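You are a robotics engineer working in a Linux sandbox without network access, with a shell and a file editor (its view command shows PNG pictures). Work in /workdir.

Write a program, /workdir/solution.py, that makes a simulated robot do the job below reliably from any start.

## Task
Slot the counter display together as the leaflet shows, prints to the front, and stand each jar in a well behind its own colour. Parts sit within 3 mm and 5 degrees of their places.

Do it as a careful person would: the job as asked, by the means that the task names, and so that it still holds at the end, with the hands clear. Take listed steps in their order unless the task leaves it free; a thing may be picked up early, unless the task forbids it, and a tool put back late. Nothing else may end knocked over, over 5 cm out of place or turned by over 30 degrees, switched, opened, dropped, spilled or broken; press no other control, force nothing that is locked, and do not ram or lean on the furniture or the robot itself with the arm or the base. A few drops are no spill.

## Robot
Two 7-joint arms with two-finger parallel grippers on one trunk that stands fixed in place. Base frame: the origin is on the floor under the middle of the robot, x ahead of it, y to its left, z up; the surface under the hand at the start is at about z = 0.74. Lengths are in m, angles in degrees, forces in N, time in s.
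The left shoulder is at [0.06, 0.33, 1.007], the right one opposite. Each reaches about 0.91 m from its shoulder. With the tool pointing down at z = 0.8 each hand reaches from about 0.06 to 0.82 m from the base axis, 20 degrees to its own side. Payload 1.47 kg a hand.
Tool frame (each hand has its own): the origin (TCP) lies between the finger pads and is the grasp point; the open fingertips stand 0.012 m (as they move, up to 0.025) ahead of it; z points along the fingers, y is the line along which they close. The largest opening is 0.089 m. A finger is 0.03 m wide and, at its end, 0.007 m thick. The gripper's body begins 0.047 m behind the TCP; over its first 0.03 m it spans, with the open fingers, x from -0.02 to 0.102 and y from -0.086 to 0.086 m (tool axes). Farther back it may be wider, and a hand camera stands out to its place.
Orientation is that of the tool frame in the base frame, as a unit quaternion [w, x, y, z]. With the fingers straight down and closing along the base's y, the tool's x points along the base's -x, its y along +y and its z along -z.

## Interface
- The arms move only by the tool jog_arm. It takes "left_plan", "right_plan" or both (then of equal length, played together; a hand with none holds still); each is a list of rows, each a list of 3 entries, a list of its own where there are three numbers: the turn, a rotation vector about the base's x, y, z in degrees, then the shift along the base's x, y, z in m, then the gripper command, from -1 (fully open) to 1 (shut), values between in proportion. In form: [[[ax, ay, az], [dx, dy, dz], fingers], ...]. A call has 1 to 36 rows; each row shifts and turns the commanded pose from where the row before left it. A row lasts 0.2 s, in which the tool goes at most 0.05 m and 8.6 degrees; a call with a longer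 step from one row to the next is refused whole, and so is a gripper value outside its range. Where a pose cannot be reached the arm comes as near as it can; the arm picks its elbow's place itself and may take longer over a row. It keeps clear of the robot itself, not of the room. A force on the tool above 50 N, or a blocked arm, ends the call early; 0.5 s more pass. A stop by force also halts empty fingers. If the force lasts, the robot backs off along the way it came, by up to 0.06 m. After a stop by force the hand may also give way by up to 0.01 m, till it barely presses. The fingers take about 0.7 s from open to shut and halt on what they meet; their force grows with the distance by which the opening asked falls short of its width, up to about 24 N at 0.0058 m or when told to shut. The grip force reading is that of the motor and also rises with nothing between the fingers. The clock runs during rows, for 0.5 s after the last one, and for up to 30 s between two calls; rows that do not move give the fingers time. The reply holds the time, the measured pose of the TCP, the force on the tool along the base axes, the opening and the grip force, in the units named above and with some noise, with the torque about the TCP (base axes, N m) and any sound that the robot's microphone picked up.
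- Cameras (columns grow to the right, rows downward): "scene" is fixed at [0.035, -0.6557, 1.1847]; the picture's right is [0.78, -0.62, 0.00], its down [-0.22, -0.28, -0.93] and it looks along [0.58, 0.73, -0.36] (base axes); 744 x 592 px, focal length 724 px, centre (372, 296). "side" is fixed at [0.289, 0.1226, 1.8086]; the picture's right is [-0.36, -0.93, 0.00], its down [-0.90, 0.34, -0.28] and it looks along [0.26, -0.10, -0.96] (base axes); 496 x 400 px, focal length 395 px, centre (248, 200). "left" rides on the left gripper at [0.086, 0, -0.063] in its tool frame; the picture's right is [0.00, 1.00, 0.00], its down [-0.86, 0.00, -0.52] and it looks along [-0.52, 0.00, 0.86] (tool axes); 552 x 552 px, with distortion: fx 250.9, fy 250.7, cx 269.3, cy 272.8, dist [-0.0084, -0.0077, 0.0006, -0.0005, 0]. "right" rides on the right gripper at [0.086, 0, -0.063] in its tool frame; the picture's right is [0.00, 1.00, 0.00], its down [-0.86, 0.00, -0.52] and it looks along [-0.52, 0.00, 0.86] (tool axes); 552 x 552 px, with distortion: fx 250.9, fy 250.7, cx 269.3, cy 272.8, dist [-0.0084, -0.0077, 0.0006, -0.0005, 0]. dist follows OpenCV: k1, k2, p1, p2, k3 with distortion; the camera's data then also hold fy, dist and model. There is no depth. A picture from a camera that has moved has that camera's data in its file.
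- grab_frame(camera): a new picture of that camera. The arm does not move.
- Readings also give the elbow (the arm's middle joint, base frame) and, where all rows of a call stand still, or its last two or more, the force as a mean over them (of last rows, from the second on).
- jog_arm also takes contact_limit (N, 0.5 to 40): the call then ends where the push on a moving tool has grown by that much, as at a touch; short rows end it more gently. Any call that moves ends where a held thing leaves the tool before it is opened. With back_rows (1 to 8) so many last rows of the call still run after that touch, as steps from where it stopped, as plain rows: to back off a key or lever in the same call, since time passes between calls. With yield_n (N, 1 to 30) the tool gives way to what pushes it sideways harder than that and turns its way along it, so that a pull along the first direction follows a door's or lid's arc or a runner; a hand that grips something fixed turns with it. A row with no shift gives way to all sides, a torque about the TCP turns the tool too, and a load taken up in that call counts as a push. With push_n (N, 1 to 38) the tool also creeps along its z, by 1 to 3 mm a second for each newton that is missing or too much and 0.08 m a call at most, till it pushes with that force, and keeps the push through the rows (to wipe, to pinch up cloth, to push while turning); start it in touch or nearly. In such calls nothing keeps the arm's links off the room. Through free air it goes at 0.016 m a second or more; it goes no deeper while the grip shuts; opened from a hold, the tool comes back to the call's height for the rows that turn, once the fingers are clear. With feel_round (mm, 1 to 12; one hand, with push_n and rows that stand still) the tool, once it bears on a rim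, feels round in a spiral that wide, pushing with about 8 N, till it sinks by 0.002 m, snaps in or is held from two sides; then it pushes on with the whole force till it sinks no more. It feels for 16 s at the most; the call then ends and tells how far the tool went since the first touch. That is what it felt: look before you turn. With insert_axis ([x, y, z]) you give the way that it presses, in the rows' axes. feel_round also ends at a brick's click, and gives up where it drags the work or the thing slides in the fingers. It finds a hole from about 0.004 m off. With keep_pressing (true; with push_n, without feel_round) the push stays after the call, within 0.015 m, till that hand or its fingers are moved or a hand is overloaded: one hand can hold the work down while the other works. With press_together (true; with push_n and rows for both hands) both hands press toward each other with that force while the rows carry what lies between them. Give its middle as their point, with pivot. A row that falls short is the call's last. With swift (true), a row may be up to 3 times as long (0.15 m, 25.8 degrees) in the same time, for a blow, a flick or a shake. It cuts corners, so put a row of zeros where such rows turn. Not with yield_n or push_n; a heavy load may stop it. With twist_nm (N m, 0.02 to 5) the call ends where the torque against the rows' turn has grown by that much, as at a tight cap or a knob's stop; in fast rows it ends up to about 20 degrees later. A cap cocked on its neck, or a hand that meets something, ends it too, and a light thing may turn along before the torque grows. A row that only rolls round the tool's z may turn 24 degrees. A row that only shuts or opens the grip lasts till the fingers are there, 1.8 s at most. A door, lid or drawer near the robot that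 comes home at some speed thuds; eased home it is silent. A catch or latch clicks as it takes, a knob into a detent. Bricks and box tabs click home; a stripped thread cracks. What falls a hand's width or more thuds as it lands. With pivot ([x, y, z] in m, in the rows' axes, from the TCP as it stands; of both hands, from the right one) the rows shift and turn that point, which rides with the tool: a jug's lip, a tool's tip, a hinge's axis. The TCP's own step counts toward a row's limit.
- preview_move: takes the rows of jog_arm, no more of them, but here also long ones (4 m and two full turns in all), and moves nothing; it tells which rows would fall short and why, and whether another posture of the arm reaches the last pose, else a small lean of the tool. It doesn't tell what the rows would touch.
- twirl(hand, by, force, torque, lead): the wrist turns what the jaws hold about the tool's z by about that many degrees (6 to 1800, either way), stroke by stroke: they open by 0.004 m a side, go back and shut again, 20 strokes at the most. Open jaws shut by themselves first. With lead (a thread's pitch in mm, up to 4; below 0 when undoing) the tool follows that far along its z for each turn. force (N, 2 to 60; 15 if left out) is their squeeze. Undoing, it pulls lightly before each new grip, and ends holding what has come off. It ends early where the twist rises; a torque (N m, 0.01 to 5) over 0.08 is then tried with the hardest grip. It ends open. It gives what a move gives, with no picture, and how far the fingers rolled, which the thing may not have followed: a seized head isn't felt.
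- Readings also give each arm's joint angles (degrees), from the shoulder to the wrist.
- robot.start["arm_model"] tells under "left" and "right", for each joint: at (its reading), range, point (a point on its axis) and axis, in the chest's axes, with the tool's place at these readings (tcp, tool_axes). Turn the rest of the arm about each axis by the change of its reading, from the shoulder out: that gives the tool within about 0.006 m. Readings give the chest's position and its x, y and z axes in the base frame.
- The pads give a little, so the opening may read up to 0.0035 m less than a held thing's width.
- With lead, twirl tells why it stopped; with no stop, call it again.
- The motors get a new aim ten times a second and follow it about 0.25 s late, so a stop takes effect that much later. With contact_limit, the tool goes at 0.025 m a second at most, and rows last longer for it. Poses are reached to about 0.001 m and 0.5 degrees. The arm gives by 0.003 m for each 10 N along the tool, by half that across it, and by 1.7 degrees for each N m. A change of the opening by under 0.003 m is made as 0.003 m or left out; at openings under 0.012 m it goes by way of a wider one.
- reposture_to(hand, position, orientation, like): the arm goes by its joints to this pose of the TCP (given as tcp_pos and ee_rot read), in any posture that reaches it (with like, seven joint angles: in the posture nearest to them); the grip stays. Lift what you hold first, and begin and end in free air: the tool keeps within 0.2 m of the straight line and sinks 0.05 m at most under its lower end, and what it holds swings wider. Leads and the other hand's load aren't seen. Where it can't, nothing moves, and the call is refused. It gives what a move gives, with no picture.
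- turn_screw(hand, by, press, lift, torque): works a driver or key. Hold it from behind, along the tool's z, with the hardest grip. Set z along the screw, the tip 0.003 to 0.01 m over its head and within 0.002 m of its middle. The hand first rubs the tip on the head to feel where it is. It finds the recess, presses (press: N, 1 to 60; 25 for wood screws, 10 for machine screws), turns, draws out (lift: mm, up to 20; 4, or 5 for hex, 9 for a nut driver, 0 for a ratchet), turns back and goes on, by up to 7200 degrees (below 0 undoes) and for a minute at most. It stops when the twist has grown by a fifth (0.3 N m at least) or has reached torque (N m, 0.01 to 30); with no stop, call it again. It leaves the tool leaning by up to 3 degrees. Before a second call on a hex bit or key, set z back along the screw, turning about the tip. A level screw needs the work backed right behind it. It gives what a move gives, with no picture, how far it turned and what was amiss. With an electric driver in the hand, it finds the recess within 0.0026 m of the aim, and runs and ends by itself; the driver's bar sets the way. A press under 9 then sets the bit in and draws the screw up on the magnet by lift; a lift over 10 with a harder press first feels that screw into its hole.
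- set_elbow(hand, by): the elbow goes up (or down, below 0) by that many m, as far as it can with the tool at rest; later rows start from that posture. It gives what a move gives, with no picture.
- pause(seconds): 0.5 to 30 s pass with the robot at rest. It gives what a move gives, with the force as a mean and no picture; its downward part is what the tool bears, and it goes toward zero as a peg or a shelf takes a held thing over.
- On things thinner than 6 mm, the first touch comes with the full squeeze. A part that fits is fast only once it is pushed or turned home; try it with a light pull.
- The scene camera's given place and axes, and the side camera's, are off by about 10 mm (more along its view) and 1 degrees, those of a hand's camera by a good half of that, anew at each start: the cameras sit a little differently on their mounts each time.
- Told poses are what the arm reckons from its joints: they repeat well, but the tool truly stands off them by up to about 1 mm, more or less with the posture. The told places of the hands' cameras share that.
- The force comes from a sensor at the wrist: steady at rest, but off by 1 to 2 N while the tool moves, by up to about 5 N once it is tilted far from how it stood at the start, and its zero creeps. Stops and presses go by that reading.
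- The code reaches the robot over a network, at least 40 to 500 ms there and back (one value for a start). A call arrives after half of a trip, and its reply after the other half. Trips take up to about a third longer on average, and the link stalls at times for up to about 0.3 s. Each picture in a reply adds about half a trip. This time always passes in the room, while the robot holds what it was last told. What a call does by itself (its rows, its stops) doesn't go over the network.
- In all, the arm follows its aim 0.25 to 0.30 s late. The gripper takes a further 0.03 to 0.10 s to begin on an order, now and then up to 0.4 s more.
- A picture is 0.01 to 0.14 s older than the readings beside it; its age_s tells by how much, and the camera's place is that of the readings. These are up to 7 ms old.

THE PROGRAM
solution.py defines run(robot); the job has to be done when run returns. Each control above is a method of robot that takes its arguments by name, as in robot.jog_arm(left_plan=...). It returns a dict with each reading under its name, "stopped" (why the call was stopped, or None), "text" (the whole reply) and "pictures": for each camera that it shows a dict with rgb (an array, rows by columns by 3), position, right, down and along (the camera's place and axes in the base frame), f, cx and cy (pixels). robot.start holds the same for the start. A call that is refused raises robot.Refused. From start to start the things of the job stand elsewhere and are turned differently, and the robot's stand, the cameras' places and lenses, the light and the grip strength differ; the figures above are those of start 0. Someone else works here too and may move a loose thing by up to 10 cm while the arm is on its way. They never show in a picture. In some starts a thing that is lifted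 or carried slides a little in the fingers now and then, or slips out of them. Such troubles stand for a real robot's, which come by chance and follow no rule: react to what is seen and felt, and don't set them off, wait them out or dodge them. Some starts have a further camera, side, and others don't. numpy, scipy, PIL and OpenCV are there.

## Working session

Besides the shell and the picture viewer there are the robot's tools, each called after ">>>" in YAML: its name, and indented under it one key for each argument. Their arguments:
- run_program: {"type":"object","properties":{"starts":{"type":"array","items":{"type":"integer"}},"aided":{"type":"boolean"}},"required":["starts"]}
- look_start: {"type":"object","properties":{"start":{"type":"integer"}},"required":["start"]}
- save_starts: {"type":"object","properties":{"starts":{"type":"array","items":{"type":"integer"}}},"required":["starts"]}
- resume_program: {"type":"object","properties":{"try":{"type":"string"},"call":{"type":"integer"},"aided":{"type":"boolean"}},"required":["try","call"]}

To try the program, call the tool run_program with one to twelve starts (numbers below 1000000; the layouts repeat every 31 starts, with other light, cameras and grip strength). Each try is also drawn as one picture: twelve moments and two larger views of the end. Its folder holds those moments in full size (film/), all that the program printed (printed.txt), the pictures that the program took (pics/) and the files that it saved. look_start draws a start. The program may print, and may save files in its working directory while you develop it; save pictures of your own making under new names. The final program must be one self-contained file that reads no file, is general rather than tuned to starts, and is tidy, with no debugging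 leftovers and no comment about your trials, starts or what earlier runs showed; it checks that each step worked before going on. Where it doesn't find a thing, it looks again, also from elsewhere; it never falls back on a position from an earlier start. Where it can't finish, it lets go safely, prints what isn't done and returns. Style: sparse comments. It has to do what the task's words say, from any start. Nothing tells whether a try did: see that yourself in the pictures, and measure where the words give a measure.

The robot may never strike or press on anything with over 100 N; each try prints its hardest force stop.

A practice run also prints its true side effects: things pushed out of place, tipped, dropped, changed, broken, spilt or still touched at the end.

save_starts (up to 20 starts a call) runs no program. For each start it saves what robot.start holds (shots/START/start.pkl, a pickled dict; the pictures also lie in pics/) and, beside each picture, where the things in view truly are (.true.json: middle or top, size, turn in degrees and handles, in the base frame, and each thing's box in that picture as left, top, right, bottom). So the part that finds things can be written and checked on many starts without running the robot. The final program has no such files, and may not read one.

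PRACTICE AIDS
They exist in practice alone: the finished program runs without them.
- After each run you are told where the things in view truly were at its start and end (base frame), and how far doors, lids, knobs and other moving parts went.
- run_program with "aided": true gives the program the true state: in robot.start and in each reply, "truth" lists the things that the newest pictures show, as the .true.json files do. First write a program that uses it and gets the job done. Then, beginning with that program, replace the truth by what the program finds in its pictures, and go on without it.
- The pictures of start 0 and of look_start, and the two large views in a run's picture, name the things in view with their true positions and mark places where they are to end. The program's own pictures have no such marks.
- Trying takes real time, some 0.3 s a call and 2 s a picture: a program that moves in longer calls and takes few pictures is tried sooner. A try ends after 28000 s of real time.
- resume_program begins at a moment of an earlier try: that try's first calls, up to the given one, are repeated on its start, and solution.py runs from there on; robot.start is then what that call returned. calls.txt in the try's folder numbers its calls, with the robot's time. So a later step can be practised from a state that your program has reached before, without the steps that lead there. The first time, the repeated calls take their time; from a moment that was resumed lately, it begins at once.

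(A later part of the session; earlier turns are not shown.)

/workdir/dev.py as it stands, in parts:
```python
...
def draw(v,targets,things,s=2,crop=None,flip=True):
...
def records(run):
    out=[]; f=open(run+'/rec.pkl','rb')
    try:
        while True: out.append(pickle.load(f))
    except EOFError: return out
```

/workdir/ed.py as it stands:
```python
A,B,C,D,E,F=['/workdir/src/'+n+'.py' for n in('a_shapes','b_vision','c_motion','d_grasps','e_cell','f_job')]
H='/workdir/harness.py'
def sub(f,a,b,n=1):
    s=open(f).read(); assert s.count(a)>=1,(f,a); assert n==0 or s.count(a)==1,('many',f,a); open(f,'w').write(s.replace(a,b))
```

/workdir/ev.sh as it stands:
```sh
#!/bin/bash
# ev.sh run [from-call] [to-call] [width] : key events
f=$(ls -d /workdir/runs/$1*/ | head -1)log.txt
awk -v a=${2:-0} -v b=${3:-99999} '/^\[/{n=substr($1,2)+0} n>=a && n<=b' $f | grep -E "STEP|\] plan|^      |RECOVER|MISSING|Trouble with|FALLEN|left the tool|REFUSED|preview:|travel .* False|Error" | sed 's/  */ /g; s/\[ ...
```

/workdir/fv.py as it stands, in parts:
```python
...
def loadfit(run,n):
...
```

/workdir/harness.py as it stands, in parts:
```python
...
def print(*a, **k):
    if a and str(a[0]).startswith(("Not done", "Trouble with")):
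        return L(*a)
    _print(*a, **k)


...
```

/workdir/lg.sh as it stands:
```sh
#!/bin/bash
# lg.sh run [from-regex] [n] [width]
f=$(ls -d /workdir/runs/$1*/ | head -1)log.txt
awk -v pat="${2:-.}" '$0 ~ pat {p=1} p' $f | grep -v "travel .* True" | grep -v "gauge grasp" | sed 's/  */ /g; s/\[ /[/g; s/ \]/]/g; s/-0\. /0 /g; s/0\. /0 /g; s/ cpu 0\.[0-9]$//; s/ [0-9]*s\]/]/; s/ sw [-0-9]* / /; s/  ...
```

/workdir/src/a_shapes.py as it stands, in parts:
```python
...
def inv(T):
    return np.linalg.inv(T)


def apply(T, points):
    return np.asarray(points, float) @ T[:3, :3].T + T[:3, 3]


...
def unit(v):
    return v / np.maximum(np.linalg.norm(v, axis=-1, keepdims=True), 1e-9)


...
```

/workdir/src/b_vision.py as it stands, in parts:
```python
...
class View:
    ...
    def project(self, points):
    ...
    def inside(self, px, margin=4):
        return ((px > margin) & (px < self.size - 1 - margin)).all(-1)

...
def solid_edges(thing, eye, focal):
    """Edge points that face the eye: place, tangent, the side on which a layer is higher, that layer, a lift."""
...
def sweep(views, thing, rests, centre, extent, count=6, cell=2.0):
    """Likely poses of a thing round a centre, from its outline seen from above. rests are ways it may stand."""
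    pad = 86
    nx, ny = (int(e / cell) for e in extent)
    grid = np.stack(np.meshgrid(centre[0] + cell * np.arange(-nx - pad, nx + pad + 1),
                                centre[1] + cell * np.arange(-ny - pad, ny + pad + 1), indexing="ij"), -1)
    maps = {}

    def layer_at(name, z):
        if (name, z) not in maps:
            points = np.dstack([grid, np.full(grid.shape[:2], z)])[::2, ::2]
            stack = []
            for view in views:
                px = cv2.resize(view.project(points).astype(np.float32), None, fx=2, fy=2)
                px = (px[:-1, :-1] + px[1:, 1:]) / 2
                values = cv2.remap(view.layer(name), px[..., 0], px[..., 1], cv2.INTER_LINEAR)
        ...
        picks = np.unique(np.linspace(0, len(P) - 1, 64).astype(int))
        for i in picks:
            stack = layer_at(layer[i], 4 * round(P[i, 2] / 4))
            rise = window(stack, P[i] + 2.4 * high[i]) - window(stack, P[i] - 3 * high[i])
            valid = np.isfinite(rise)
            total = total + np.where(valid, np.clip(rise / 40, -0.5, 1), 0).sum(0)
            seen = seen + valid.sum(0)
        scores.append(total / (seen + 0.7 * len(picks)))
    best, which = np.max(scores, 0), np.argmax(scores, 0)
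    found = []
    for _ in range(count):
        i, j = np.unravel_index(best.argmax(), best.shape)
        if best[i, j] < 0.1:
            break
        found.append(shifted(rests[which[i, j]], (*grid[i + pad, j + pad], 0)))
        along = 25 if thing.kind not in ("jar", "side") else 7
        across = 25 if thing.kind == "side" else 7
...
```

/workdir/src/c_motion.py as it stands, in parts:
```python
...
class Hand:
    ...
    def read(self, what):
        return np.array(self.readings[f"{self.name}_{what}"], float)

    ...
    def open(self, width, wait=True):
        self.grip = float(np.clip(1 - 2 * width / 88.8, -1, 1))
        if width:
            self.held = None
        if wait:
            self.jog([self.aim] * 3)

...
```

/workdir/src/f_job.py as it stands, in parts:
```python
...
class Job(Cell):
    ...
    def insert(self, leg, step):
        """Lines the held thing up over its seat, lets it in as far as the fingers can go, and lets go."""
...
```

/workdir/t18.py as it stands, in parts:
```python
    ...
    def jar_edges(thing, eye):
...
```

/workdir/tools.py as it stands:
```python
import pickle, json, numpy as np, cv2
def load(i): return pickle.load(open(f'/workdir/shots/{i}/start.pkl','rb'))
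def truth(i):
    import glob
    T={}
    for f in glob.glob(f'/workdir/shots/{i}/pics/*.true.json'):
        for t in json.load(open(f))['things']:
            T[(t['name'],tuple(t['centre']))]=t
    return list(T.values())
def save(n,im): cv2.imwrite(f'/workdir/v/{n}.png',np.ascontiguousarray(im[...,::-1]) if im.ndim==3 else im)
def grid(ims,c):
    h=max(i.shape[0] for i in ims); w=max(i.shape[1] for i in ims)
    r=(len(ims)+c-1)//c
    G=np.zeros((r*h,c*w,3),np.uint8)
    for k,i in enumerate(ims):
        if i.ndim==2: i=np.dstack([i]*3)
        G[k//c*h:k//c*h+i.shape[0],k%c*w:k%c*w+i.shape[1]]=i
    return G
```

```bash
cd /workdir; for s in 2 13; do echo "== $s"; tail -n 8 runs/020_start$s/log.txt | sed 's/  */ /g' | cut -c1-200; tail -n 5 runs/020_start$s/printed.txt | cut -c1-300; tail -n 3 runs/020_start$s/calls.txt | cut -c1-200; done; dmesg 2>/dev/null | tail -3; free -m
```

```text
== 2
[74 147s] travel right True cpu 0.1
[77 150s] jog r n9 [ 493.4 -185.8 1029.1] F [-0.5 0.7 -0.2] w12.9 sw -7 J7 151 
[77 150s] travel right True cpu 0.0
[80 154s] jog r n9 [ 369.8 -410.8 1090.8] F [-0.1 -0.3 -0.4] w12.9 sw -3 J7 146 
[81 160s] rep r n0 [ 369.9 -410.3 1089.9] F [-0.4 0.2 -0.2] w13.3 sw 1 J7 -101 
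[83 163s] jog r n12 [ 464.6 -70.9 1019.5] F [-0.1 0.3 -0.1] w12.9 sw -5 J7 -106 
[83 163s] travel right True cpu 0.1
[86 167s] jog r n12 [ 369.5 -410.4 1090.2] F [-0.9 -0.3 -0.6] w12.9 sw 1 J7 -105 
84 163.7 s grab_frame
85 164.2 s preview_move
86 167.4 s jog_arm
== 13
[76 140s] travel right True cpu 0.1
[79 144s] jog r n9 [ 543.2 -184.2 1029.9] F [ 0.6 -0.5 -0.5] w12.5 sw -3 J7 152 
[79 144s] travel right True cpu 0.0
[82 147s] jog r n10 [ 370.9 -409.3 1089.7] F [ 0.3 0.1 -0.2] w12.5 sw -3 J7 146 
[83 153s] rep r n0 [ 370.3 -409.3 1090.2] F [-0.1 0. 0. ] w12.5 sw 0 J7 -105 
[85 157s] jog r n13 [ 514.9 -71.5 1020.4] F [ 0.3 -0.4 -0.6] w12.5 sw 0 J7 -106 
[85 157s] travel right True cpu 0.1
[88 161s] jog r n13 [ 369.9 -410.8 1090.1] F [ 0.2 0.3 -0.2] w12.5 sw 0 J7 -106 
86 157.0 s grab_frame
87 157.3 s preview_move
88 160.7 s jog_arm
               total        used        free      shared  buff/cache   available
Mem:            3984         334        3696          13         155        3650
Swap:              0           0           0
```

```bash
cd /workdir && for s in 3 12 14; do echo "== $s"; ./ev.sh 020_start$s 190 1000 190 | grep -v "^ " | head -24; done
```

```text
== 3
[198] STEP 4 back board
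[198] plan thing [752.1 350.4 747.9 0 -0.1 0.]
[211] jog l n34 [679.7 51.7 1045.5] F [-3.4 -1.6 -0.7] w0.0 J7 -86 INJECTED: the held thing left the tool
[211] RECOVER Trouble('the left hand was stopped on its way')
[234] FALLEN back [562.2 135.2 792.4] tilt 119 true [([562, 135, 792], 120)]
[234] Trouble with the back board: the left hand was stopped on its way.
[234] STEP 4 back board
[234] plan NONE
[258] FALLEN back [562.4 135.3 792.2] tilt 119 true [([562, 135, 792], 120)]
[258] Trouble with the back board: no grip fits.
[258] STEP 4 back board
[258] plan NONE
[282] FALLEN back [562.1 135.2 791.9] tilt 120 true [([562, 135, 792], 120)]
[282] Trouble with the back board: no grip fits.
[282] STEP 4 back board
[282] plan NONE
[307] FALLEN back [562. 135.3 791.9] tilt 119 true [([562, 135, 792], 120)]
[307] Trouble with the back board: no grip fits.
== 12
[197] STEP 3 upper deck
[197] plan thing [467.1 300 749.1 0 -0.1 0.1]
[223] STEP 4 back board
[223] plan thing [702.4 300.4 748.6 -0.1 -0.2 0.]
[254] STEP 5 riser
[254] plan thing [646.3 300.3 748.9 0.1 -0.1 0.]
[268] jog l n26 [625.3 300.9 972.8] F [-0.2 -0.3 0.1] w0.0 J7 -87 INJECTED: the held thing left the tool
[268] RECOVER Trouble('the left hand was stopped on its way')
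[293] FALLEN riser NONE true [([606, 300, 791], 21)]
[317] FALLEN riser NONE true [([606, 300, 791], 21)]
[341] FALLEN riser NONE true [([606, 300, 791], 21)]
[365] FALLEN riser NONE true [([606, 300, 791], 21)]
[390] FALLEN riser NONE true [([606, 300, 791], 21)]
[414] FALLEN riser NONE true [([606, 300, 791], 21)]
[438] FALLEN riser NONE true [([606, 300, 791], 21)]
[461] FALLEN riser NONE true [([606, 300, 791], 21)]
[485] FALLEN riser NONE true [([606, 300, 791], 21)]
[509] FALLEN riser NONE true [([606, 300, 791], 21)]
[533] FALLEN riser NONE true [([606, 300, 791], 21)]
[533] Trouble with the riser: the left hand was stopped on its way.
[533] STEP 5 riser
[533] plan NONE
[556] FALLEN riser NONE true [([606, 300, 791], 21)]
[580] FALLEN riser NONE true [([606, 300, 791], 21)]
== 14
[193] STEP 4 back board
[193] plan thing [701.3 300.7 749.2 0 -0.1 0.]
[223] STEP 5 riser
[223] plan thing [645.2 300.7 749.7 0.1 0 0.]
[236] jog l n29 [634.1 300.3 930.3] F [0.2 0.1 0.] w0.0 J7 85 INJECTED: the held thing left the tool
[236] RECOVER Trouble('the left hand was stopped on its way')
[258] FALLEN riser [689.1 300.9 766.6] tilt 89 true [([690, 300, 765], 90)]
[258] Trouble with the riser: the left hand was stopped on its way.
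[258] STEP 5 riser
[258] plan NONE
[282] FALLEN riser [689.2 300.5 766.8] tilt 90 true [([690, 300, 765], 90)]
[282] Trouble with the riser: no grip fits.
[282] STEP 5 riser
[282] plan NONE
[306] FALLEN riser [689.3 300.3 766.9] tilt 90 true [([690, 300, 765], 90)]
[306] Trouble with the riser: no grip fits.
[306] STEP 5 riser
[306] plan NONE
[330] FALLEN riser [689.4 300.3 767.] tilt 90 true [([690, 300, 765], 90)]
[330] Trouble with the riser: no grip fits.
```

```bash
cd /workdir && cat > e3.py <<'EOF'
from ed import *
s=open(B).read()
a=s.index('    maps = {}\n'); b=s.index('    best, which = np.max(scores, 0)')
s=s[:a]+'''    probes = collections.defaultdict(list)
    for k, rest in enumerate(rests):
        eye = apply(inv(rest), (0, 0, 1e4))
        P, _, high, layer, _ = jar_edges(thing, eye) if thing.kind == "jar" else solid_edges(thing, eye, 1e4)
        P, high = apply(rest, P), unit(high @ rest[:3, :3].T * (1, 1, 0))
        for i in np.unique(np.linspace(0, len(P) - 1, 64).astype(int)):
            probes[layer[i], 4 * round(P[i, 2] / 4)].append((k, P[i] + 2.4 * high[i], P[i] - 3 * high[i]))

    def window(image, p):
        i, j = np.round(p[:2] / cell).astype(int) + pad
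        return image[i:i + 2 * nx + 1, j:j + 2 * ny + 1]

    total, seen = np.zeros((2, len(rests), 2 * nx + 1, 2 * ny + 1), np.float32)
    for ((name, z), pairs), view in itertools.product(probes.items(), views):
        px = view.project(np.dstack([grid, np.full(grid.shape[:2], z)])[::2, ::2])
        px = cv2.resize(px.astype(np.float32), None, fx=2, fy=2)
        px = (px[:-1, :-1] + px[1:, 1:]) / 2
        image = cv2.remap(view.layer(name), px[..., 0], px[..., 1], cv2.INTER_LINEAR)
        image[~view.inside(px)] = np.nan
        for k, high, low in pairs:
            rise = np.clip((window(image, high) - window(image, low)) / 40, -0.5, 1)
            valid = np.isfinite(rise)
            total[k] += np.where(valid, rise, 0)
            seen[k] += valid
    scores = total / (seen + 45)
'''+s[b:]
open(B,'w').write(s)
EOF
python3 e3.py && python3 t20.py 020_start3; python3 - <<'EOF'
import sys; sys.path.insert(0,'/workdir')
from fv import *
ims=[]
for run,n in (('020_start3',234),('020_start12',293),('020_start14',258)):
    views,things,tg=loadfit(run,n)
    print(run,[v.id for v in views])
    for v in (views[0],views[4]): ims.append(draw(v,tg,things,1,(60,60,492,492)))
save('f',grid(ims[::2]+ims[1::2],3))
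EOF
```

```text
import 89
18 views 161
[] 306 36.27867317199707
0.23240395688977772
020_start3 [216, 219, 222, 225, 228, 234]
020_start12 [275, 278, 281, 284, 287, 293]
020_start14 [240, 243, 246, 249, 252, 258]
```

View /workdir/v/f.png

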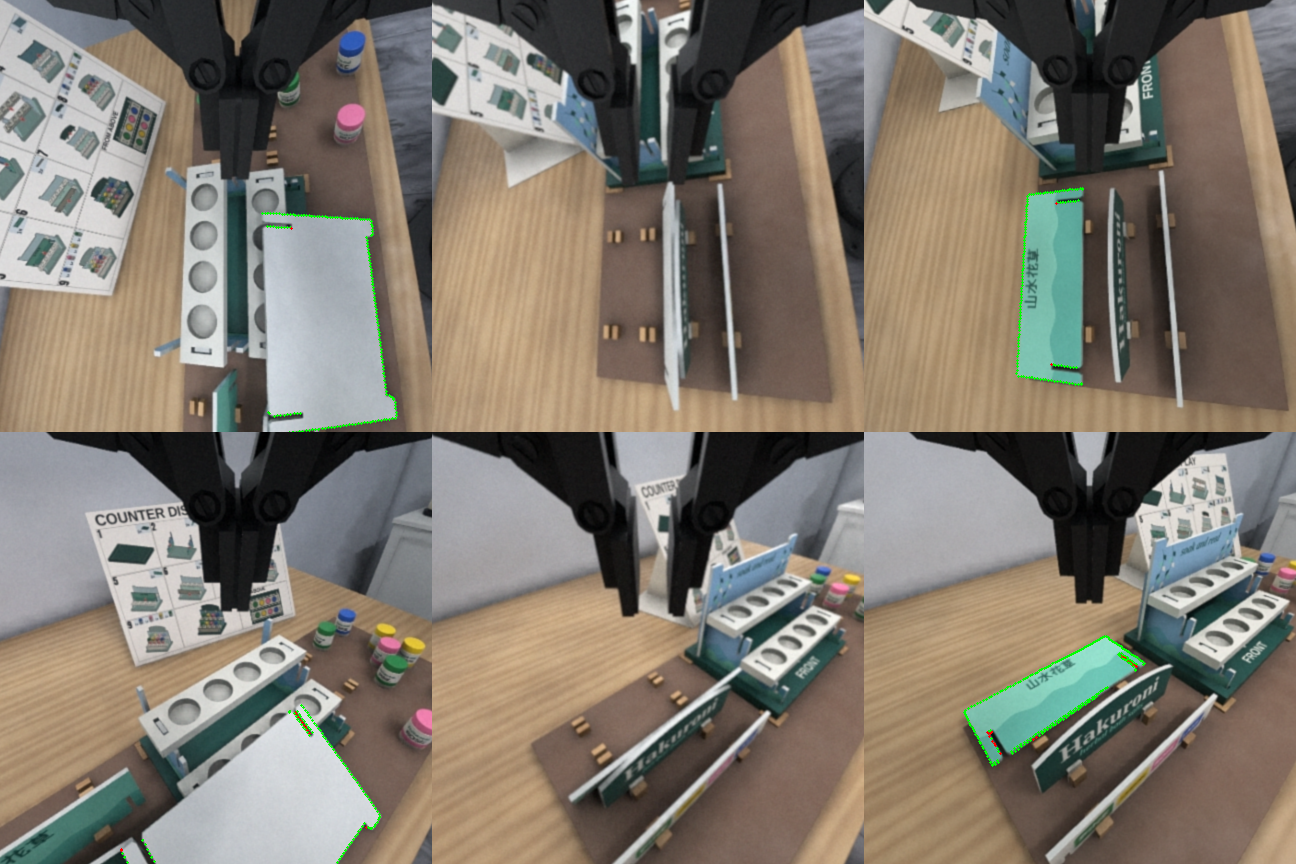

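```bash
cd /workdir; echo == 5; ./ev.sh 020_start5 90 600 200 | head -50; for s in 7 8 10 11 16; do echo == $s; ./ev.sh 020_start$s 0 1000 150 | grep -E "RECOVER|FALLEN|left the tool|MISSING"; done
```

```text
== 5
[150] STEP 1 right side board
[150] plan thing [723.3 -154.6 749.4 -0.1 0 -0.]
 right c1.8 w5 tip [15. 0 59.] z [0.3 0 -1.] y [0 1. 0.] take w36 [0 0 0.] put h0.0 [0 0 0.]
[179] STEP 2 lower deck
[179] plan thing [567.4 65.2 749.1 -0.1 0 0.]
 left c3.6 w54 tip [0 0 2.3] z [0 0 -1.] y [1. 0 0.] take w76 [0 0 0.] put h0.0 [0 0 0.]
[206] FALLEN deck [590.9 111.5 756.1] tilt 1 true [([541, 383, 756], 0), ([590, 112, 756], 0)]
[206] STEP 2 lower deck
[206] plan thing [541.2 383. 748.8 0 -0.2 7.]
 left c4.0 w54 tip [0 0 2.3] z [0 0 -1.] y [1. 0 0.] take w76 [0 0 0.] put h0.0 [0 0 0.]
[234] STEP 3 upper deck
[234] plan thing [591. 111.4 748.6 0 -1.1 -0.5]
 left c8.5 w54 tip [0 -84.4 13.2] z [0 0.3 -1.] y [1. 0 0.] take w76 [0 0 180.] meet [615.3 -102.3 885.7 -51.2 -6.4 86.2]
 right c3.7 w15 tip [6. -32. 7.5] z [1. 0 0.] y [0 0 -1.] take w37 [0 0 0.] meet [639.6 -85.8 875.6 -10 46.3 56.5]
 left c3.0 w54 tip [0 -1.5 3.] z [0 -0.7 -0.7] y [-1. 0 0.] take w76 [0 0 0.] put h0.0 [0 0 0.]
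[273] FALLEN deck [590 109.7 755.9] tilt 1 true [([682, 65, 806], 0), ([589, 110, 756], 0)]
[273] RECOVER Trouble('it could not be gripped')
[273] Trouble with the upper deck: it could not be gripped.
[273] STEP 3 upper deck
[273] plan thing [590.2 109.7 748.4 -0.1 -1.3 -1.9]
 right c12.0 w54 tip [0 -112. 9.2] z [0 0 -1.] y [-1. 0 0.] take w60 [0 -2. 0.] meet [590.6 171.3 851. 26.3 0 0.]
 left c4.6 w54 tip [0 -64.9 5.9] z [0 -0.9 -0.5] y [1. 0 0.] take w76 [0 0 0.] put h0.0 [0 0 0.]
[286] travel left False
[286] RECOVER Trouble("the other hand can't come to it")
[315] FALLEN deck [589.7 109.8 755.6] tilt 1 true [([682, 65, 806], 0), ([589, 110, 756], 0)]
[315] Trouble with the upper deck: the other hand can't come to it.
[315] STEP 3 upper deck
[315] plan thing [589.9 109.8 748.1 -0.1 -1.5 -2.]
 left c13.3 w54 tip [0 -112. 9.2] z [0 0 -1.] y [-1. 0 0.] take w66 [0 -2. 0.] meet [593. -22.8 846.8 -55.5 18.7 86.]
 right c3.7 w15 tip [6. -32. 7.5] z [1. 0 0.] y [0 0 -1.] take w37 [0 0 0.] meet [639.6 -85.8 875.6 -10 46.3 56.5]
 left c3.0 w54 tip [0 -1.5 3.] z [0 -0.7 -0.7] y [-1. 0 0.] take w76 [0 0 0.] put h0.0 [0 0 0.]
[373] STEP 4 back board
[373] plan thing [802.4 350.3 748.6 -0.1 -0.1 0.]
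 left c14.1 w24 tip [0 113. 155.9] z [0.4 0 -0.9] y [0 -1. -0.] take w46 [0 0 0.] put h0.0 [0 0 0.]
[401] STEP 5 riser
[401] plan thing [746.4 350.3 748.8 0 -0.1 0.]
 left c9.9 w5 tip [0 0 79.] z [0 -0.5 -0.9] y [-1. 0 0.] take w36 [0 0 0.] put h26.8 [0 0 0.]
[428] STEP 6 front board
[428] plan thing [635.2 350.1 748.7 -0.1 0.1 0.]
 left c8.4 w5 tip [0 0 37.] z [0 0 -1.] y [1. 0 0.] take w22 [0 0 0.] put h10.7 [0 0 0.]
[454] STEP 7 header
[454] plan thing [690.7 350.4 748.4 -0.1 -0.2 -0.1]
 left c16.7 w5 tip [0 0 76.2] z [0 -0.9 -0.5] y [-1. 0 0.] take w36 [0 0 0.] put h3.9 [0 -7. 0.]
[511] FALLEN header [787.7 65.6 950.3] tilt 3 true [([787, 65, 952], 4)]
[511] RECOVER Trouble('it was not seen to sit right')
[511] Trouble with the header: it was not seen to sit right.
[511] STEP 7 header
== 7
[219] jog l n34 [687.7 196.6 1047.2] F [-0.9 -0.8 0.6] w0.0 J7 -69 INJECTED: the held thing left the tool
[219] RECOVER Trouble('the left hand was stopped on its way')
[241] FALLEN back [689.1 279. 887.6] tilt 22 true [([690, 280, 888], 23)]
== 8
[183] RECOVER Trouble('it is not seen in the hand')
[214] FALLEN deck [477.9 327.9 756.6] tilt 17 true [([478, 328, 756], 17), ([632, 65, 806], 0)]
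[258] jog l n34 [688.9 272.9 1047.9] F [1.4 0.5 0.9] w0.0 J7 -71 INJECTED: the held thing left the tool
[258] RECOVER Trouble('the left hand was stopped on its way')
[280] MISSING [('riser', None)]
[280] FALLEN back [693. 343.6 826.7] tilt 21 true [([693, 344, 826], 22)]
[280] FALLEN riser NONE true [([699, 350, 794], 5)]
[304] FALLEN riser NONE true [([699, 350, 794], 5)]
[328] FALLEN riser NONE true [([699, 350, 794], 5)]
[352] FALLEN riser [703.6 349.5 794.] tilt 4 true [([699, 350, 794], 5)]
== 10
[206] jog l n31 [686.3 283.4 1014.6] F [-0.3 -0.7 -0.8] w0.0 J7 -99 INJECTED: the held thing left the tool
[206] RECOVER Trouble('the left hand was stopped on its way')
[229] MISSING [('riser', None)]
[229] FALLEN back [653.1 259.8 827.4] tilt 39 true [([653, 260, 827], 39)]
[229] FALLEN riser [389.4 87.8 767.2] tilt 118 true [([643, 250, 794], 5)]
== 11
[254] jog l n29 [623.2 318.3 975.5] F [-0.5 0.6 0.7] w0.0 J7 92 INJECTED: the held thing left the tool
[254] RECOVER Trouble('the left hand was stopped on its way')
[276] FALLEN riser [625.2 349.6 793.3] tilt 0 true [([625, 350, 793], 0)]
== 16
[272] RECOVER Trouble('it does not go in')
[303] FALLEN deck [515. 431.9 757.] tilt 1 true [([515, 432, 756], 0), ([632, 115, 806], 0)]
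[367] jog l n26 [687.1 289.2 982.3] F [0.3 -1.1 0.8] w0.0 J7 88 INJECTED: the held thing left the tool
[367] RECOVER Trouble('the left hand was stopped on its way')
[389] FALLEN riser [690.5 344.6 850.1] tilt 29 true [([690, 345, 850], 30)]
```

```bash
cd /workdir && ./lg.sh 020_start5 '^\[234 .*travel' 14 190; echo ...; ./lg.sh 020_start5 '^\[27[6-9] ' 12 190; echo ...; ./lg.sh 020_start5 '^\[47[4-9] ' 24 210
```

```text
...
...awk: warning: escape sequence `\[' treated as plain `['
awk: cmd. line:1: (FILENAME=/workdir/runs/020_start5/log.txt FNR=1) fatal: invalid regexp: unbalanced [: /^[234 .*travel/
awk: warning: escape sequence `\[' treated as plain `['
awk: warning: escape sequence `\[' treated as plain `['
```

```bash
cd /workdir && echo == 8; ./lg.sh 020_start8 'STEP 3' 24 200; echo == 12; ./lg.sh 020_start12 'STEP 0' 12 200
```

```text
== 8
[166] STEP 3 upper deck real 518
[166] misfit 232.8 263.9 -94.2 [-227. 263.5 -96.8 -0.3 -2.7 1.9] at [477.3 327.7 748.5 -0.3 -2.6 2.]
[166] plan thing [477.3 327.7 748.5 -0.3 -2.6 2.]
 left c6.5 w54 tip [0 0 4.8] z [0 0 -1.] y [-1. 0 -0.] take w76 [0 0 0.] put h0.0 [0 0 0.] cpu 6.7
[168] jog r n19 [369.4 -409.4 1088.2] F [-0.2 0.3 -0.1] w12.7 J7 140 
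[169] jog r n1 [370.4 -410.6 1090.4] F [-0.3 0.3 -0.2] w12.7 J7 140 
[171] jog l n16 [474.6 327.9 807.7] F [0.2 0.4 0.6] w59.7 J7 -89 
[172] jog l n2 [474.4 327.8 807.4] F [0.3 0.2 0.6] w76.4 J7 -89 
[173] fit [173] deck 0.54/279 [0 -0.4 -2.4 0.1 -0.1 -0.1]
[174] jog l n10 c6 [476.3 327.5 776.] F [0.5 0.2 0.6] w76.4 J7 -91 
[175] fit [175] deck 0.48/269 [0.4 -0.1 -0.6 -0.2 0 0.1]
[176] jog l n2 [476.4 327.3 776.4] F [-0.4 0.7 1.9] w55.6 J7 -91 
[177] jog l n5 c15 [476. 327.3 796.2] F [0.4 0.4 -0.2] w55.6 J7 -89 
[179] jog l n26 [706.5 64.5 907.3] F [0.6 0 0.] w55.6 J7 -68 
[181] jog r n19 [546.8 64.4 878.2] F [-0.5 0.2 0.1] w12.7 J7 137 
[181] post eye [-204.4 -0.6 129.6]
[183] fit [182, 183] deck 0.26/588 [0.3 0.1 -0.3 -0.2 -0.2 0.1]
[183] fit [182, 183] deck 0.29/589 [0.4 0.1 0.5 0.4 -0.2 0.1]
[183] RECOVER Trouble('it is not seen in the hand')
[185] jog r n19 [370.1 -410.6 1089.7] F [-0.4 0.3 -0.2] w12.7 J7 133 
[187] jog l n26 [476.2 327.1 795.8] F [0.5 0.3 -0.5] w55.6 J7 -89 
[188] jog l n11 c5 [476.7 326.8 776.3] F [-0.3 -0.9 3.2] w55.6 J7 -91 
[189] jog l n2 [476.5 327.3 775.2] F [0.6 0.5 0.6] w59.9 J7 -91 
[190] jog l n10 c8 [476.2 327.5 825.] F [0.4 0.3 0.5] w59.9 J7 -88 
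== 12
[89] STEP 0 left side board real 348
[89] misfit 2.8 282.0 -5.1 [2.5 -281.9 -5.4 -0.1 -0.1 -0.1] at [623.1 -156.5 749.6 -0.1 0 -0.]
[89] misfit 2.9 330.1 -4.9 [2.6 -330 -5.5 -0.1 -0.2 -0.1] at [623.3 -204.6 749.5 -0.2 -0.1 -0.1]
[89] plan thing [623.1 -156.5 749.6 -0.1 0 -0.]
 right c2.7 w5 tip [25. 0 72.] z [0.3 0 -1.] y [0 1. 0.] take w36 [0 0 0.] put h0.0 [0 0 0.]
[91] jog r n14 [642.1 -156.1 901.5] F [-0.6 0.1 0.1] w12.8 J7 -152 
[92] jog r n2 [642. -156.2 900.4] F [-0.8 -0.3 0.] w35.7 J7 -152 
[93] fit [93] side 0.71/89 [0.4 -0.3 0 -0.5 0 0.1]
[93] fit [93] rose 0.87/97
[94] jog r n17 c6 [642. -156.3 845.7] F [-0.8 -0.3 0.3] w35.7 J7 -149 
[95] fit [95] side 0.28/110 [-0.8 -1.3 -0.1 -0.7 0 0.1]
[96] jog r n15 c8 [641.9 -156.1 901.2] F [-0.6 0.1 0.2] w35.7 J7 -151 
```

```bash
cd /workdir && cat > lr.sh <<'EOF'
#!/bin/bash
# lr.sh run from-call to-call [width]
f=$(ls -d /workdir/runs/$1/ | head -1)log.txt
awk -v a=$2 -v b=$3 '/^\[/{n=substr($1,2)+0} n>=a && n<=b' $f | grep -v "travel .* True" | grep -v "gauge grasp" | sed 's/  */ /g; s/\[ /[/g; s/ \]/]/g; s/-0\. /0 /g; s/0\. /0 /g; s/ cpu 0\.[0-9]$//; s/ [0-9]*s\]/]/; s/ sw [-0-9]* / /; s/ err .*//; s/ err$//; s/ at \[.*//' | sed -E ':a; s/(\] |; )[a-z]+ [0-9.]+\/[0-9]+ ; /\1/; ta' | cut -c1-${4:-200}
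EOF
chmod +x lr.sh; sed -i 's#runs/$1\*/ | head -1#runs/$1/ 2>/dev/null | head -1#' ev.sh lg.sh; ./lr.sh 020_start5 235 249 150; echo ...; ./lr.sh 020_start5 276 286 150; echo ...; ./lr.sh 020_start5 472 489 190; echo == 16; ./lr.sh 020_start16 215 240 170
```

```text
[236] jog r n23 [369.7 -410.6 1090.] F [-0.2 -0.1 0.5] w12.8 J7 143 
[238] jog l n18 [370.6 409.7 1090.] F [0.3 -1.1 0.3] w13.3 J7 120 
[239] rep l n0 [370.2 410 1090.5] F [-0.2 -1.1 0.4] w13.3 J7 -98 
[241] jog l n14 [591.5 207.9 810.6] F [-0.1 -1.7 0.9] w13.3 J7 -94 
[242] jog l n2 [591.3 208.2 810.5] F [0.2 -1.1 0.2] w76.0 J7 -94 
[243] fit [243] deck 1.00/201 [0.2 0.2 0.5 -0.1 0.2 -0.]
[244] jog l n9 c6 [590.7 201.9 786.5] F [-0.1 -1.2 0.6] w76.0 J7 -94 
[245] fit [245] deck 1.00/189 [0.2 -0.4 -0.2 0 0.3 0.]
[246] jog l n1 [590.2 202.4 784.8] F [0 -1.1 0.4] w76.0 J7 -94 
[247] jog l n2 [584.3 202.8 791.4] F [-24.2 4.4 21.8] w35.5 J7 -93 
[248] jog l n2 [579.7 202.8 792.5] F [-0.1 -1.1 0.5] w76.3 J7 -92 
[249] jog l n6 c8 [601.9 207.8 802.9] F [0.1 -0.9 0.5] w76.3 J7 -96 
...
[277] jog r n19 [583.2 -1.2 808.4] F [0.1 -0.4 -0.1] w12.8 J7 138 
[278] jog r n2 [583.3 -1. 808.4] F [-0.1 -0.2 0.3] w59.7 J7 138 
[279] fit [279] deck 0.98/313 [-0.3 -0.6 0.7 0 0.6 0.]
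[279] fit [279] rose 0.00/0
[280] jog r n9 c6 [584.4 -1.7 783.4] F [0 -0.3 0.4] w59.7 J7 138 
[281] fit [281] deck 0.97/294 [-0.1 -0.2 -0.1 0 0.4 -0.]
[282] jog r n1 [585. -2.2 782.] F [0.1 -0.4 0.7] w59.7 J7 137 
[283] jog r n2 [584.9 -2.5 781.7] F [0.3 -0.2 0.3] w54.1 J7 137 
[284] jog r n5 c15 [584.7 -2. 802.3] F [0.1 -0.4 -0.8] w54.1 J7 137 
[286] jog r n5 [591.4 55.6 831.8] F [-0.3 -0.9 -0.8] w54.1 J7 121 
[286] travel left False
[286] travel left False
[286] travel left False
[286] RECOVER Trouble("the other hand can't come to it")
...
[473] jog r n20 [687.5 63.4 1091.] F [0.9 -0.7 0.7] w13.3 J7 -115 
[473] post eye [-208.3 -2.3 168.7]
[475] fit [474, 475] header 0.63/190 [0.1 1.4 0.2 0 -0.1 -0.1]
[475] fit [474, 475] header 0.63/190 [0.3 -0.6 -1. 0 -0.1 -0.1]
[476] jog l n8 c5 [779.1 86.9 1016.2] F [0.4 -1. -0.1] w4.8 J7 -100 
[478] fit [477, 478] header 0.70/201 [0.1 -0.1 -0.4 0.1 0 -0.]
[478] fit [477, 478] header 0.69/201 [0.4 0.9 -2. 0.2 -0.1 0.]
[479] jog l n17 c5 [779.9 86.5 999.1] F [-0.1 -0.2 2.3] w5.3 J7 -101 
[481] fit [480, 481] header 0.60/205 [-0.2 -0.1 0.1 0.1 0 0.1]
[481] fit [480, 481] header 0.59/205 [0.2 -0.6 -1.5 -0.9 -0.1 -0.]
[481] misfit 0.2 0.2 5.2 [0.5 0.2 4.8 0.2 0.1 0.]
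[482] jog l n2 [779.6 86.6 998.] F [0.2 -0.7 0.6] w12.8 J7 -101 
[483] jog l n15 c8 [774.7 146.4 1040.1] F [0.1 -1.1 0.3] w12.8 J7 -99 
[483] misfit 6.0 0.2 5.8 [1.1 0.2 4.9 0.2 -6.9 0.1]
[485] fit [484, 485] header 0.53/251 [2.4 -0.2 -4.3 0.7 -0.4 0.9]
[485] fit [484, 485] header 0.51/255 [2.6 -0.2 -2.2 0.6 -0.5 0.8]
[485] misfit 5.5 0.8 2.4 [4.2 0.1 0.8 0.8 -7.1 1.]
[487] jog r n20 [370.6 -409.8 1089.5] F [0 -0.3 0.2] w13.3 J7 -115 
[489] jog l n17 [369.6 410.4 1088.7] F [0.6 -0.8 0.1] w12.8 J7 -97 
== 16
[215] fit [214, 215] deck 0.91/512 [0.2 0.1 0 0 0 0.]
[215] misfit 120.3 104.1 -5.0 [21.2 -45.9 -13.3 2.7 3. 46.1]
[216] jog l n9 [682.7 162.2 885.] F [0.5 -1. -0.6] w54.0 J7 -175 
[218] fit [217, 218] deck 0.89/534 [-0.1 -0.2 0 0 0 -0.]
[219] jog l n36 c5 [680.7 161. 885.6] F [0.5 -0.9 -0.5] w54.0 J7 -175 
[220] jog l n19 c5 [680.6 161.1 866.6] F [0.5 -0.8 -0.3] w54.0 J7 -175 
[222] fit [221, 222] deck 0.92/511 [0.1 0.3 0.5 0 0 -0.]
[222] misfit 121.5 102.0 0.9 [23.4 -45. -7.3 2.3 3.4 45.5]
[223] jog l n7 [680.2 159.9 885.] F [0.3 -0.8 -0.4] w54.0 J7 -175 
[225] fit [224, 225] deck 0.89/521 [-0.5 -0.2 -0.2 0 0 0.]
[226] jog l n36 c5 [675.9 162.2 882.5] F [0.6 -0.9 -0.5] w54.0 J7 -175 
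[227] jog l n20 c5 [675.4 162.1 863.2] F [0.3 -0.7 -0.3] w54.0 J7 -175 
[229] fit [228, 229] deck 0.93/521 [0.3 0.1 0.2 0.1 0 -0.]
[229] misfit 124.0 100.8 -1.2 [28.1 -46.2 -10.7 2.5 4.2 44.2]
[230] jog l n7 [675.7 161.5 884.2] F [0.4 -0.8 -0.4] w54.0 J7 -175 
[232] fit [231, 232] deck 0.88/527 [0.1 0 -0.4 0 0 -0.]
[233] jog l n36 c5 [672.5 160 884.1] F [0.6 -0.7 -0.3] w54.0 J7 -175 
[234] jog l n21 c5 [670.7 158.8 865.5] F [0.3 -0.9 -0.1] w54.0 J7 -175 
[236] fit [235, 236] deck 0.91/519 [-0.1 0.1 0.3 -0.1 0 0.1]
[236] misfit 126.3 95.5 1.9 [32.4 -42.9 -8.6 2.6 4.9 43.2]
[237] jog l n6 [670.4 158.2 882.6] F [0.4 -0.9 -0.2] w54.0 J7 -175 
[239] fit [238, 239] deck 0.91/517 [-0.2 -0.1 -0.2 0 0 0.1]
[240] jog l n36 c5 [667.7 158.2 881.7] F [0.5 -0.8 -0.3] w54.0 J7 -175 
```

```bash
cd /workdir && awk '/^\[/{n=substr($1,2)+0} n>=168 && n<=213' runs/020_start16/log.txt | grep -E "STEP|plan|^      |jog l|rep|set|travel|preview|gauge" | sed 's/  */ /g; s/\[ /[/g; s/ \]/]/g; s/ F \[[^]]*\]//; s/ cpu.*//' | cut -c1-150 | head -40; python3 - <<'EOF'
import sys; sys.path.insert(0,'/workdir')
from dev import *
R=records('/workdir/runs/020_start16')
for i,(n,k,r) in enumerate(R,1):
    if 192<=i<=206 and n=='jog_arm' and 'left_plan' in k: print(i,np.sum([x[0] for x in k['left_plan']],0).round(),r['left_joint angles'],[l[:160] for l in r['text'].split('\n') if 'short' in l or 'limit' in l or 'reach' in l])
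print(load(16)['arm_model']['left']['range'])
EOF
```

```text
[168 330s] jog l n6 c8 [632.1 115.7 853.] w59.6 sw 0 J7 -69 
[170 330s] STEP 3 upper deck real 522
[170 330s] plan thing [515.1 431.5 749.3 -0.1 -0.3 -1.]
 left c4.6 w54 tip [0. 0. 4.8] z [0. 0. -1.] y [-1. -0. -0.] take w76 [0. 0. 0.] put h0.0 [0. 0. 0.]
[174 344s] jog l n17 [514.4 430.9 809.] w59.6 sw -2 J7 -106 
[174 344s] travel left True
[175 345s] jog l n2 [514. 430.8 808.7] w76.4 sw -2 J7 -106 
[177 348s] jog l n10 c6 [514.5 432.2 778.7] w76.4 sw -3 J7 -107 
[179 349s] jog l n2 [514.6 432.6 779.1] w54.0 sw -3 J7 -108 
[180 351s] jog l n4 c15 [515.5 432.5 799.5] w54.0 sw -2 J7 -107 
[182 358s] jog l n29 [704.4 115.1 918.8] w54.0 sw -2 J7 -72 
[182 358s] travel left True
[184 364s] travel right True
[186 364s] gauge grasp [0.3 0.3 29.7 127.4 -126.8 0.1]
[187 373s] jog l n36 c5 [704.1 115.4 918.7] w54.0 sw 97 J7 -175 
[188 374s] jog l n18 c5 [704.6 116.2 918.9] w54.0 sw 97 J7 -175 
[190 374s] gauge grasp [-0.7 0.1 30. 127.3 -127.1 0.1]
[191 383s] jog l n36 c5 [694.1 130.2 907.9] w54.0 sw 97 J7 -175 
[192 388s] jog l n19 c5 [693.4 129.1 889.1] w54.0 sw 96 J7 -174 
[194 388s] gauge grasp [-0.6 0.1 29.7 127.3 -127.1 0.2]
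[195 390s] jog l n3 [693.1 128.9 895.1] w54.0 sw 96 J7 -174 
[197 390s] gauge grasp [-0.3 0.1 29.6 127.3 -127. 0.2]
[198 397s] jog l n36 c5 [684.8 131.7 892.8] w54.0 sw 102 J7 -175 
[199 401s] jog l n16 c5 [685.1 132.1 873.4] w54.0 sw 101 J7 -175 
[201 401s] gauge grasp [-0.4 -0. 29.3 127.3 -127.1 0.4]
[202 403s] jog l n5 [685.1 132. 887.4] w54.0 sw 101 J7 -175 
[204 403s] gauge grasp [-0.3 0.1 29.9 127.3 -127.1 0.3]
[205 412s] jog l n36 c5 [683.6 147.4 881.] w54.0 sw 98 J7 -175 
[206 416s] jog l n14 c5 [684. 147. 863.9] w54.0 sw 97 J7 -175 
[208 416s] gauge grasp [-0.5 -0.1 29.8 127.4 -127. 0.3]
[209 418s] jog l n7 [683.7 146.9 884.9] w54.0 sw 96 J7 -175 
[211 418s] gauge grasp [-0.4 -0. 29.9 127.4 -127. 0.3]
[212 427s] jog l n36 c5 [682.9 161.9 876.8] w54.0 sw 94 J7 -175 
[213 430s] jog l n14 c5 [682.9 162.3 860.9] w54.0 sw 93 J7 -175 
192 [-0.  0. -3.] [-19.1, 83.6, 102.4, 65.0, -89.9, 102.4, -174.6] []
195 [-0. -0. -0.] [-18.8, 83.0, 102.5, 64.5, -89.5, 102.8, -174.8] []
198 [  1.   1. -49.] [-21.4, 87.1, 107.4, 70.5, -94.5, 105.0, -175.6] ['left hand out of reach, approached as far as the arm can: row 28 (row 28: joint 7 at its end (1 is at the shoulder); short by 0.003 m and 2.0 degrees)']
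199 [-0.  0. -0.] [-22.3, 88.4, 105.8, 71.9, -94.9, 103.2, -175.2] []
202 [-0.  0.  0.] [-21.8, 86.9, 106.2, 70.9, -93.9, 103.9, -175.5] []
205 [  2.   2. -46.] [-25.4, 85.9, 103.4, 74.0, -91.3, 101.4, -175.5] []
206 [-0. -0.  0.] [-26.5, 87.1, 102.0, 75.8, -91.9, 99.3, -175.0] []
[[-175.0, 175.0], [-116.0, 118.0], [-175.0, 175.0], [-3.0, 181.0], [-175.0, 175.0], [-95.0, 178.0], [-175.0, 175.0]]
```

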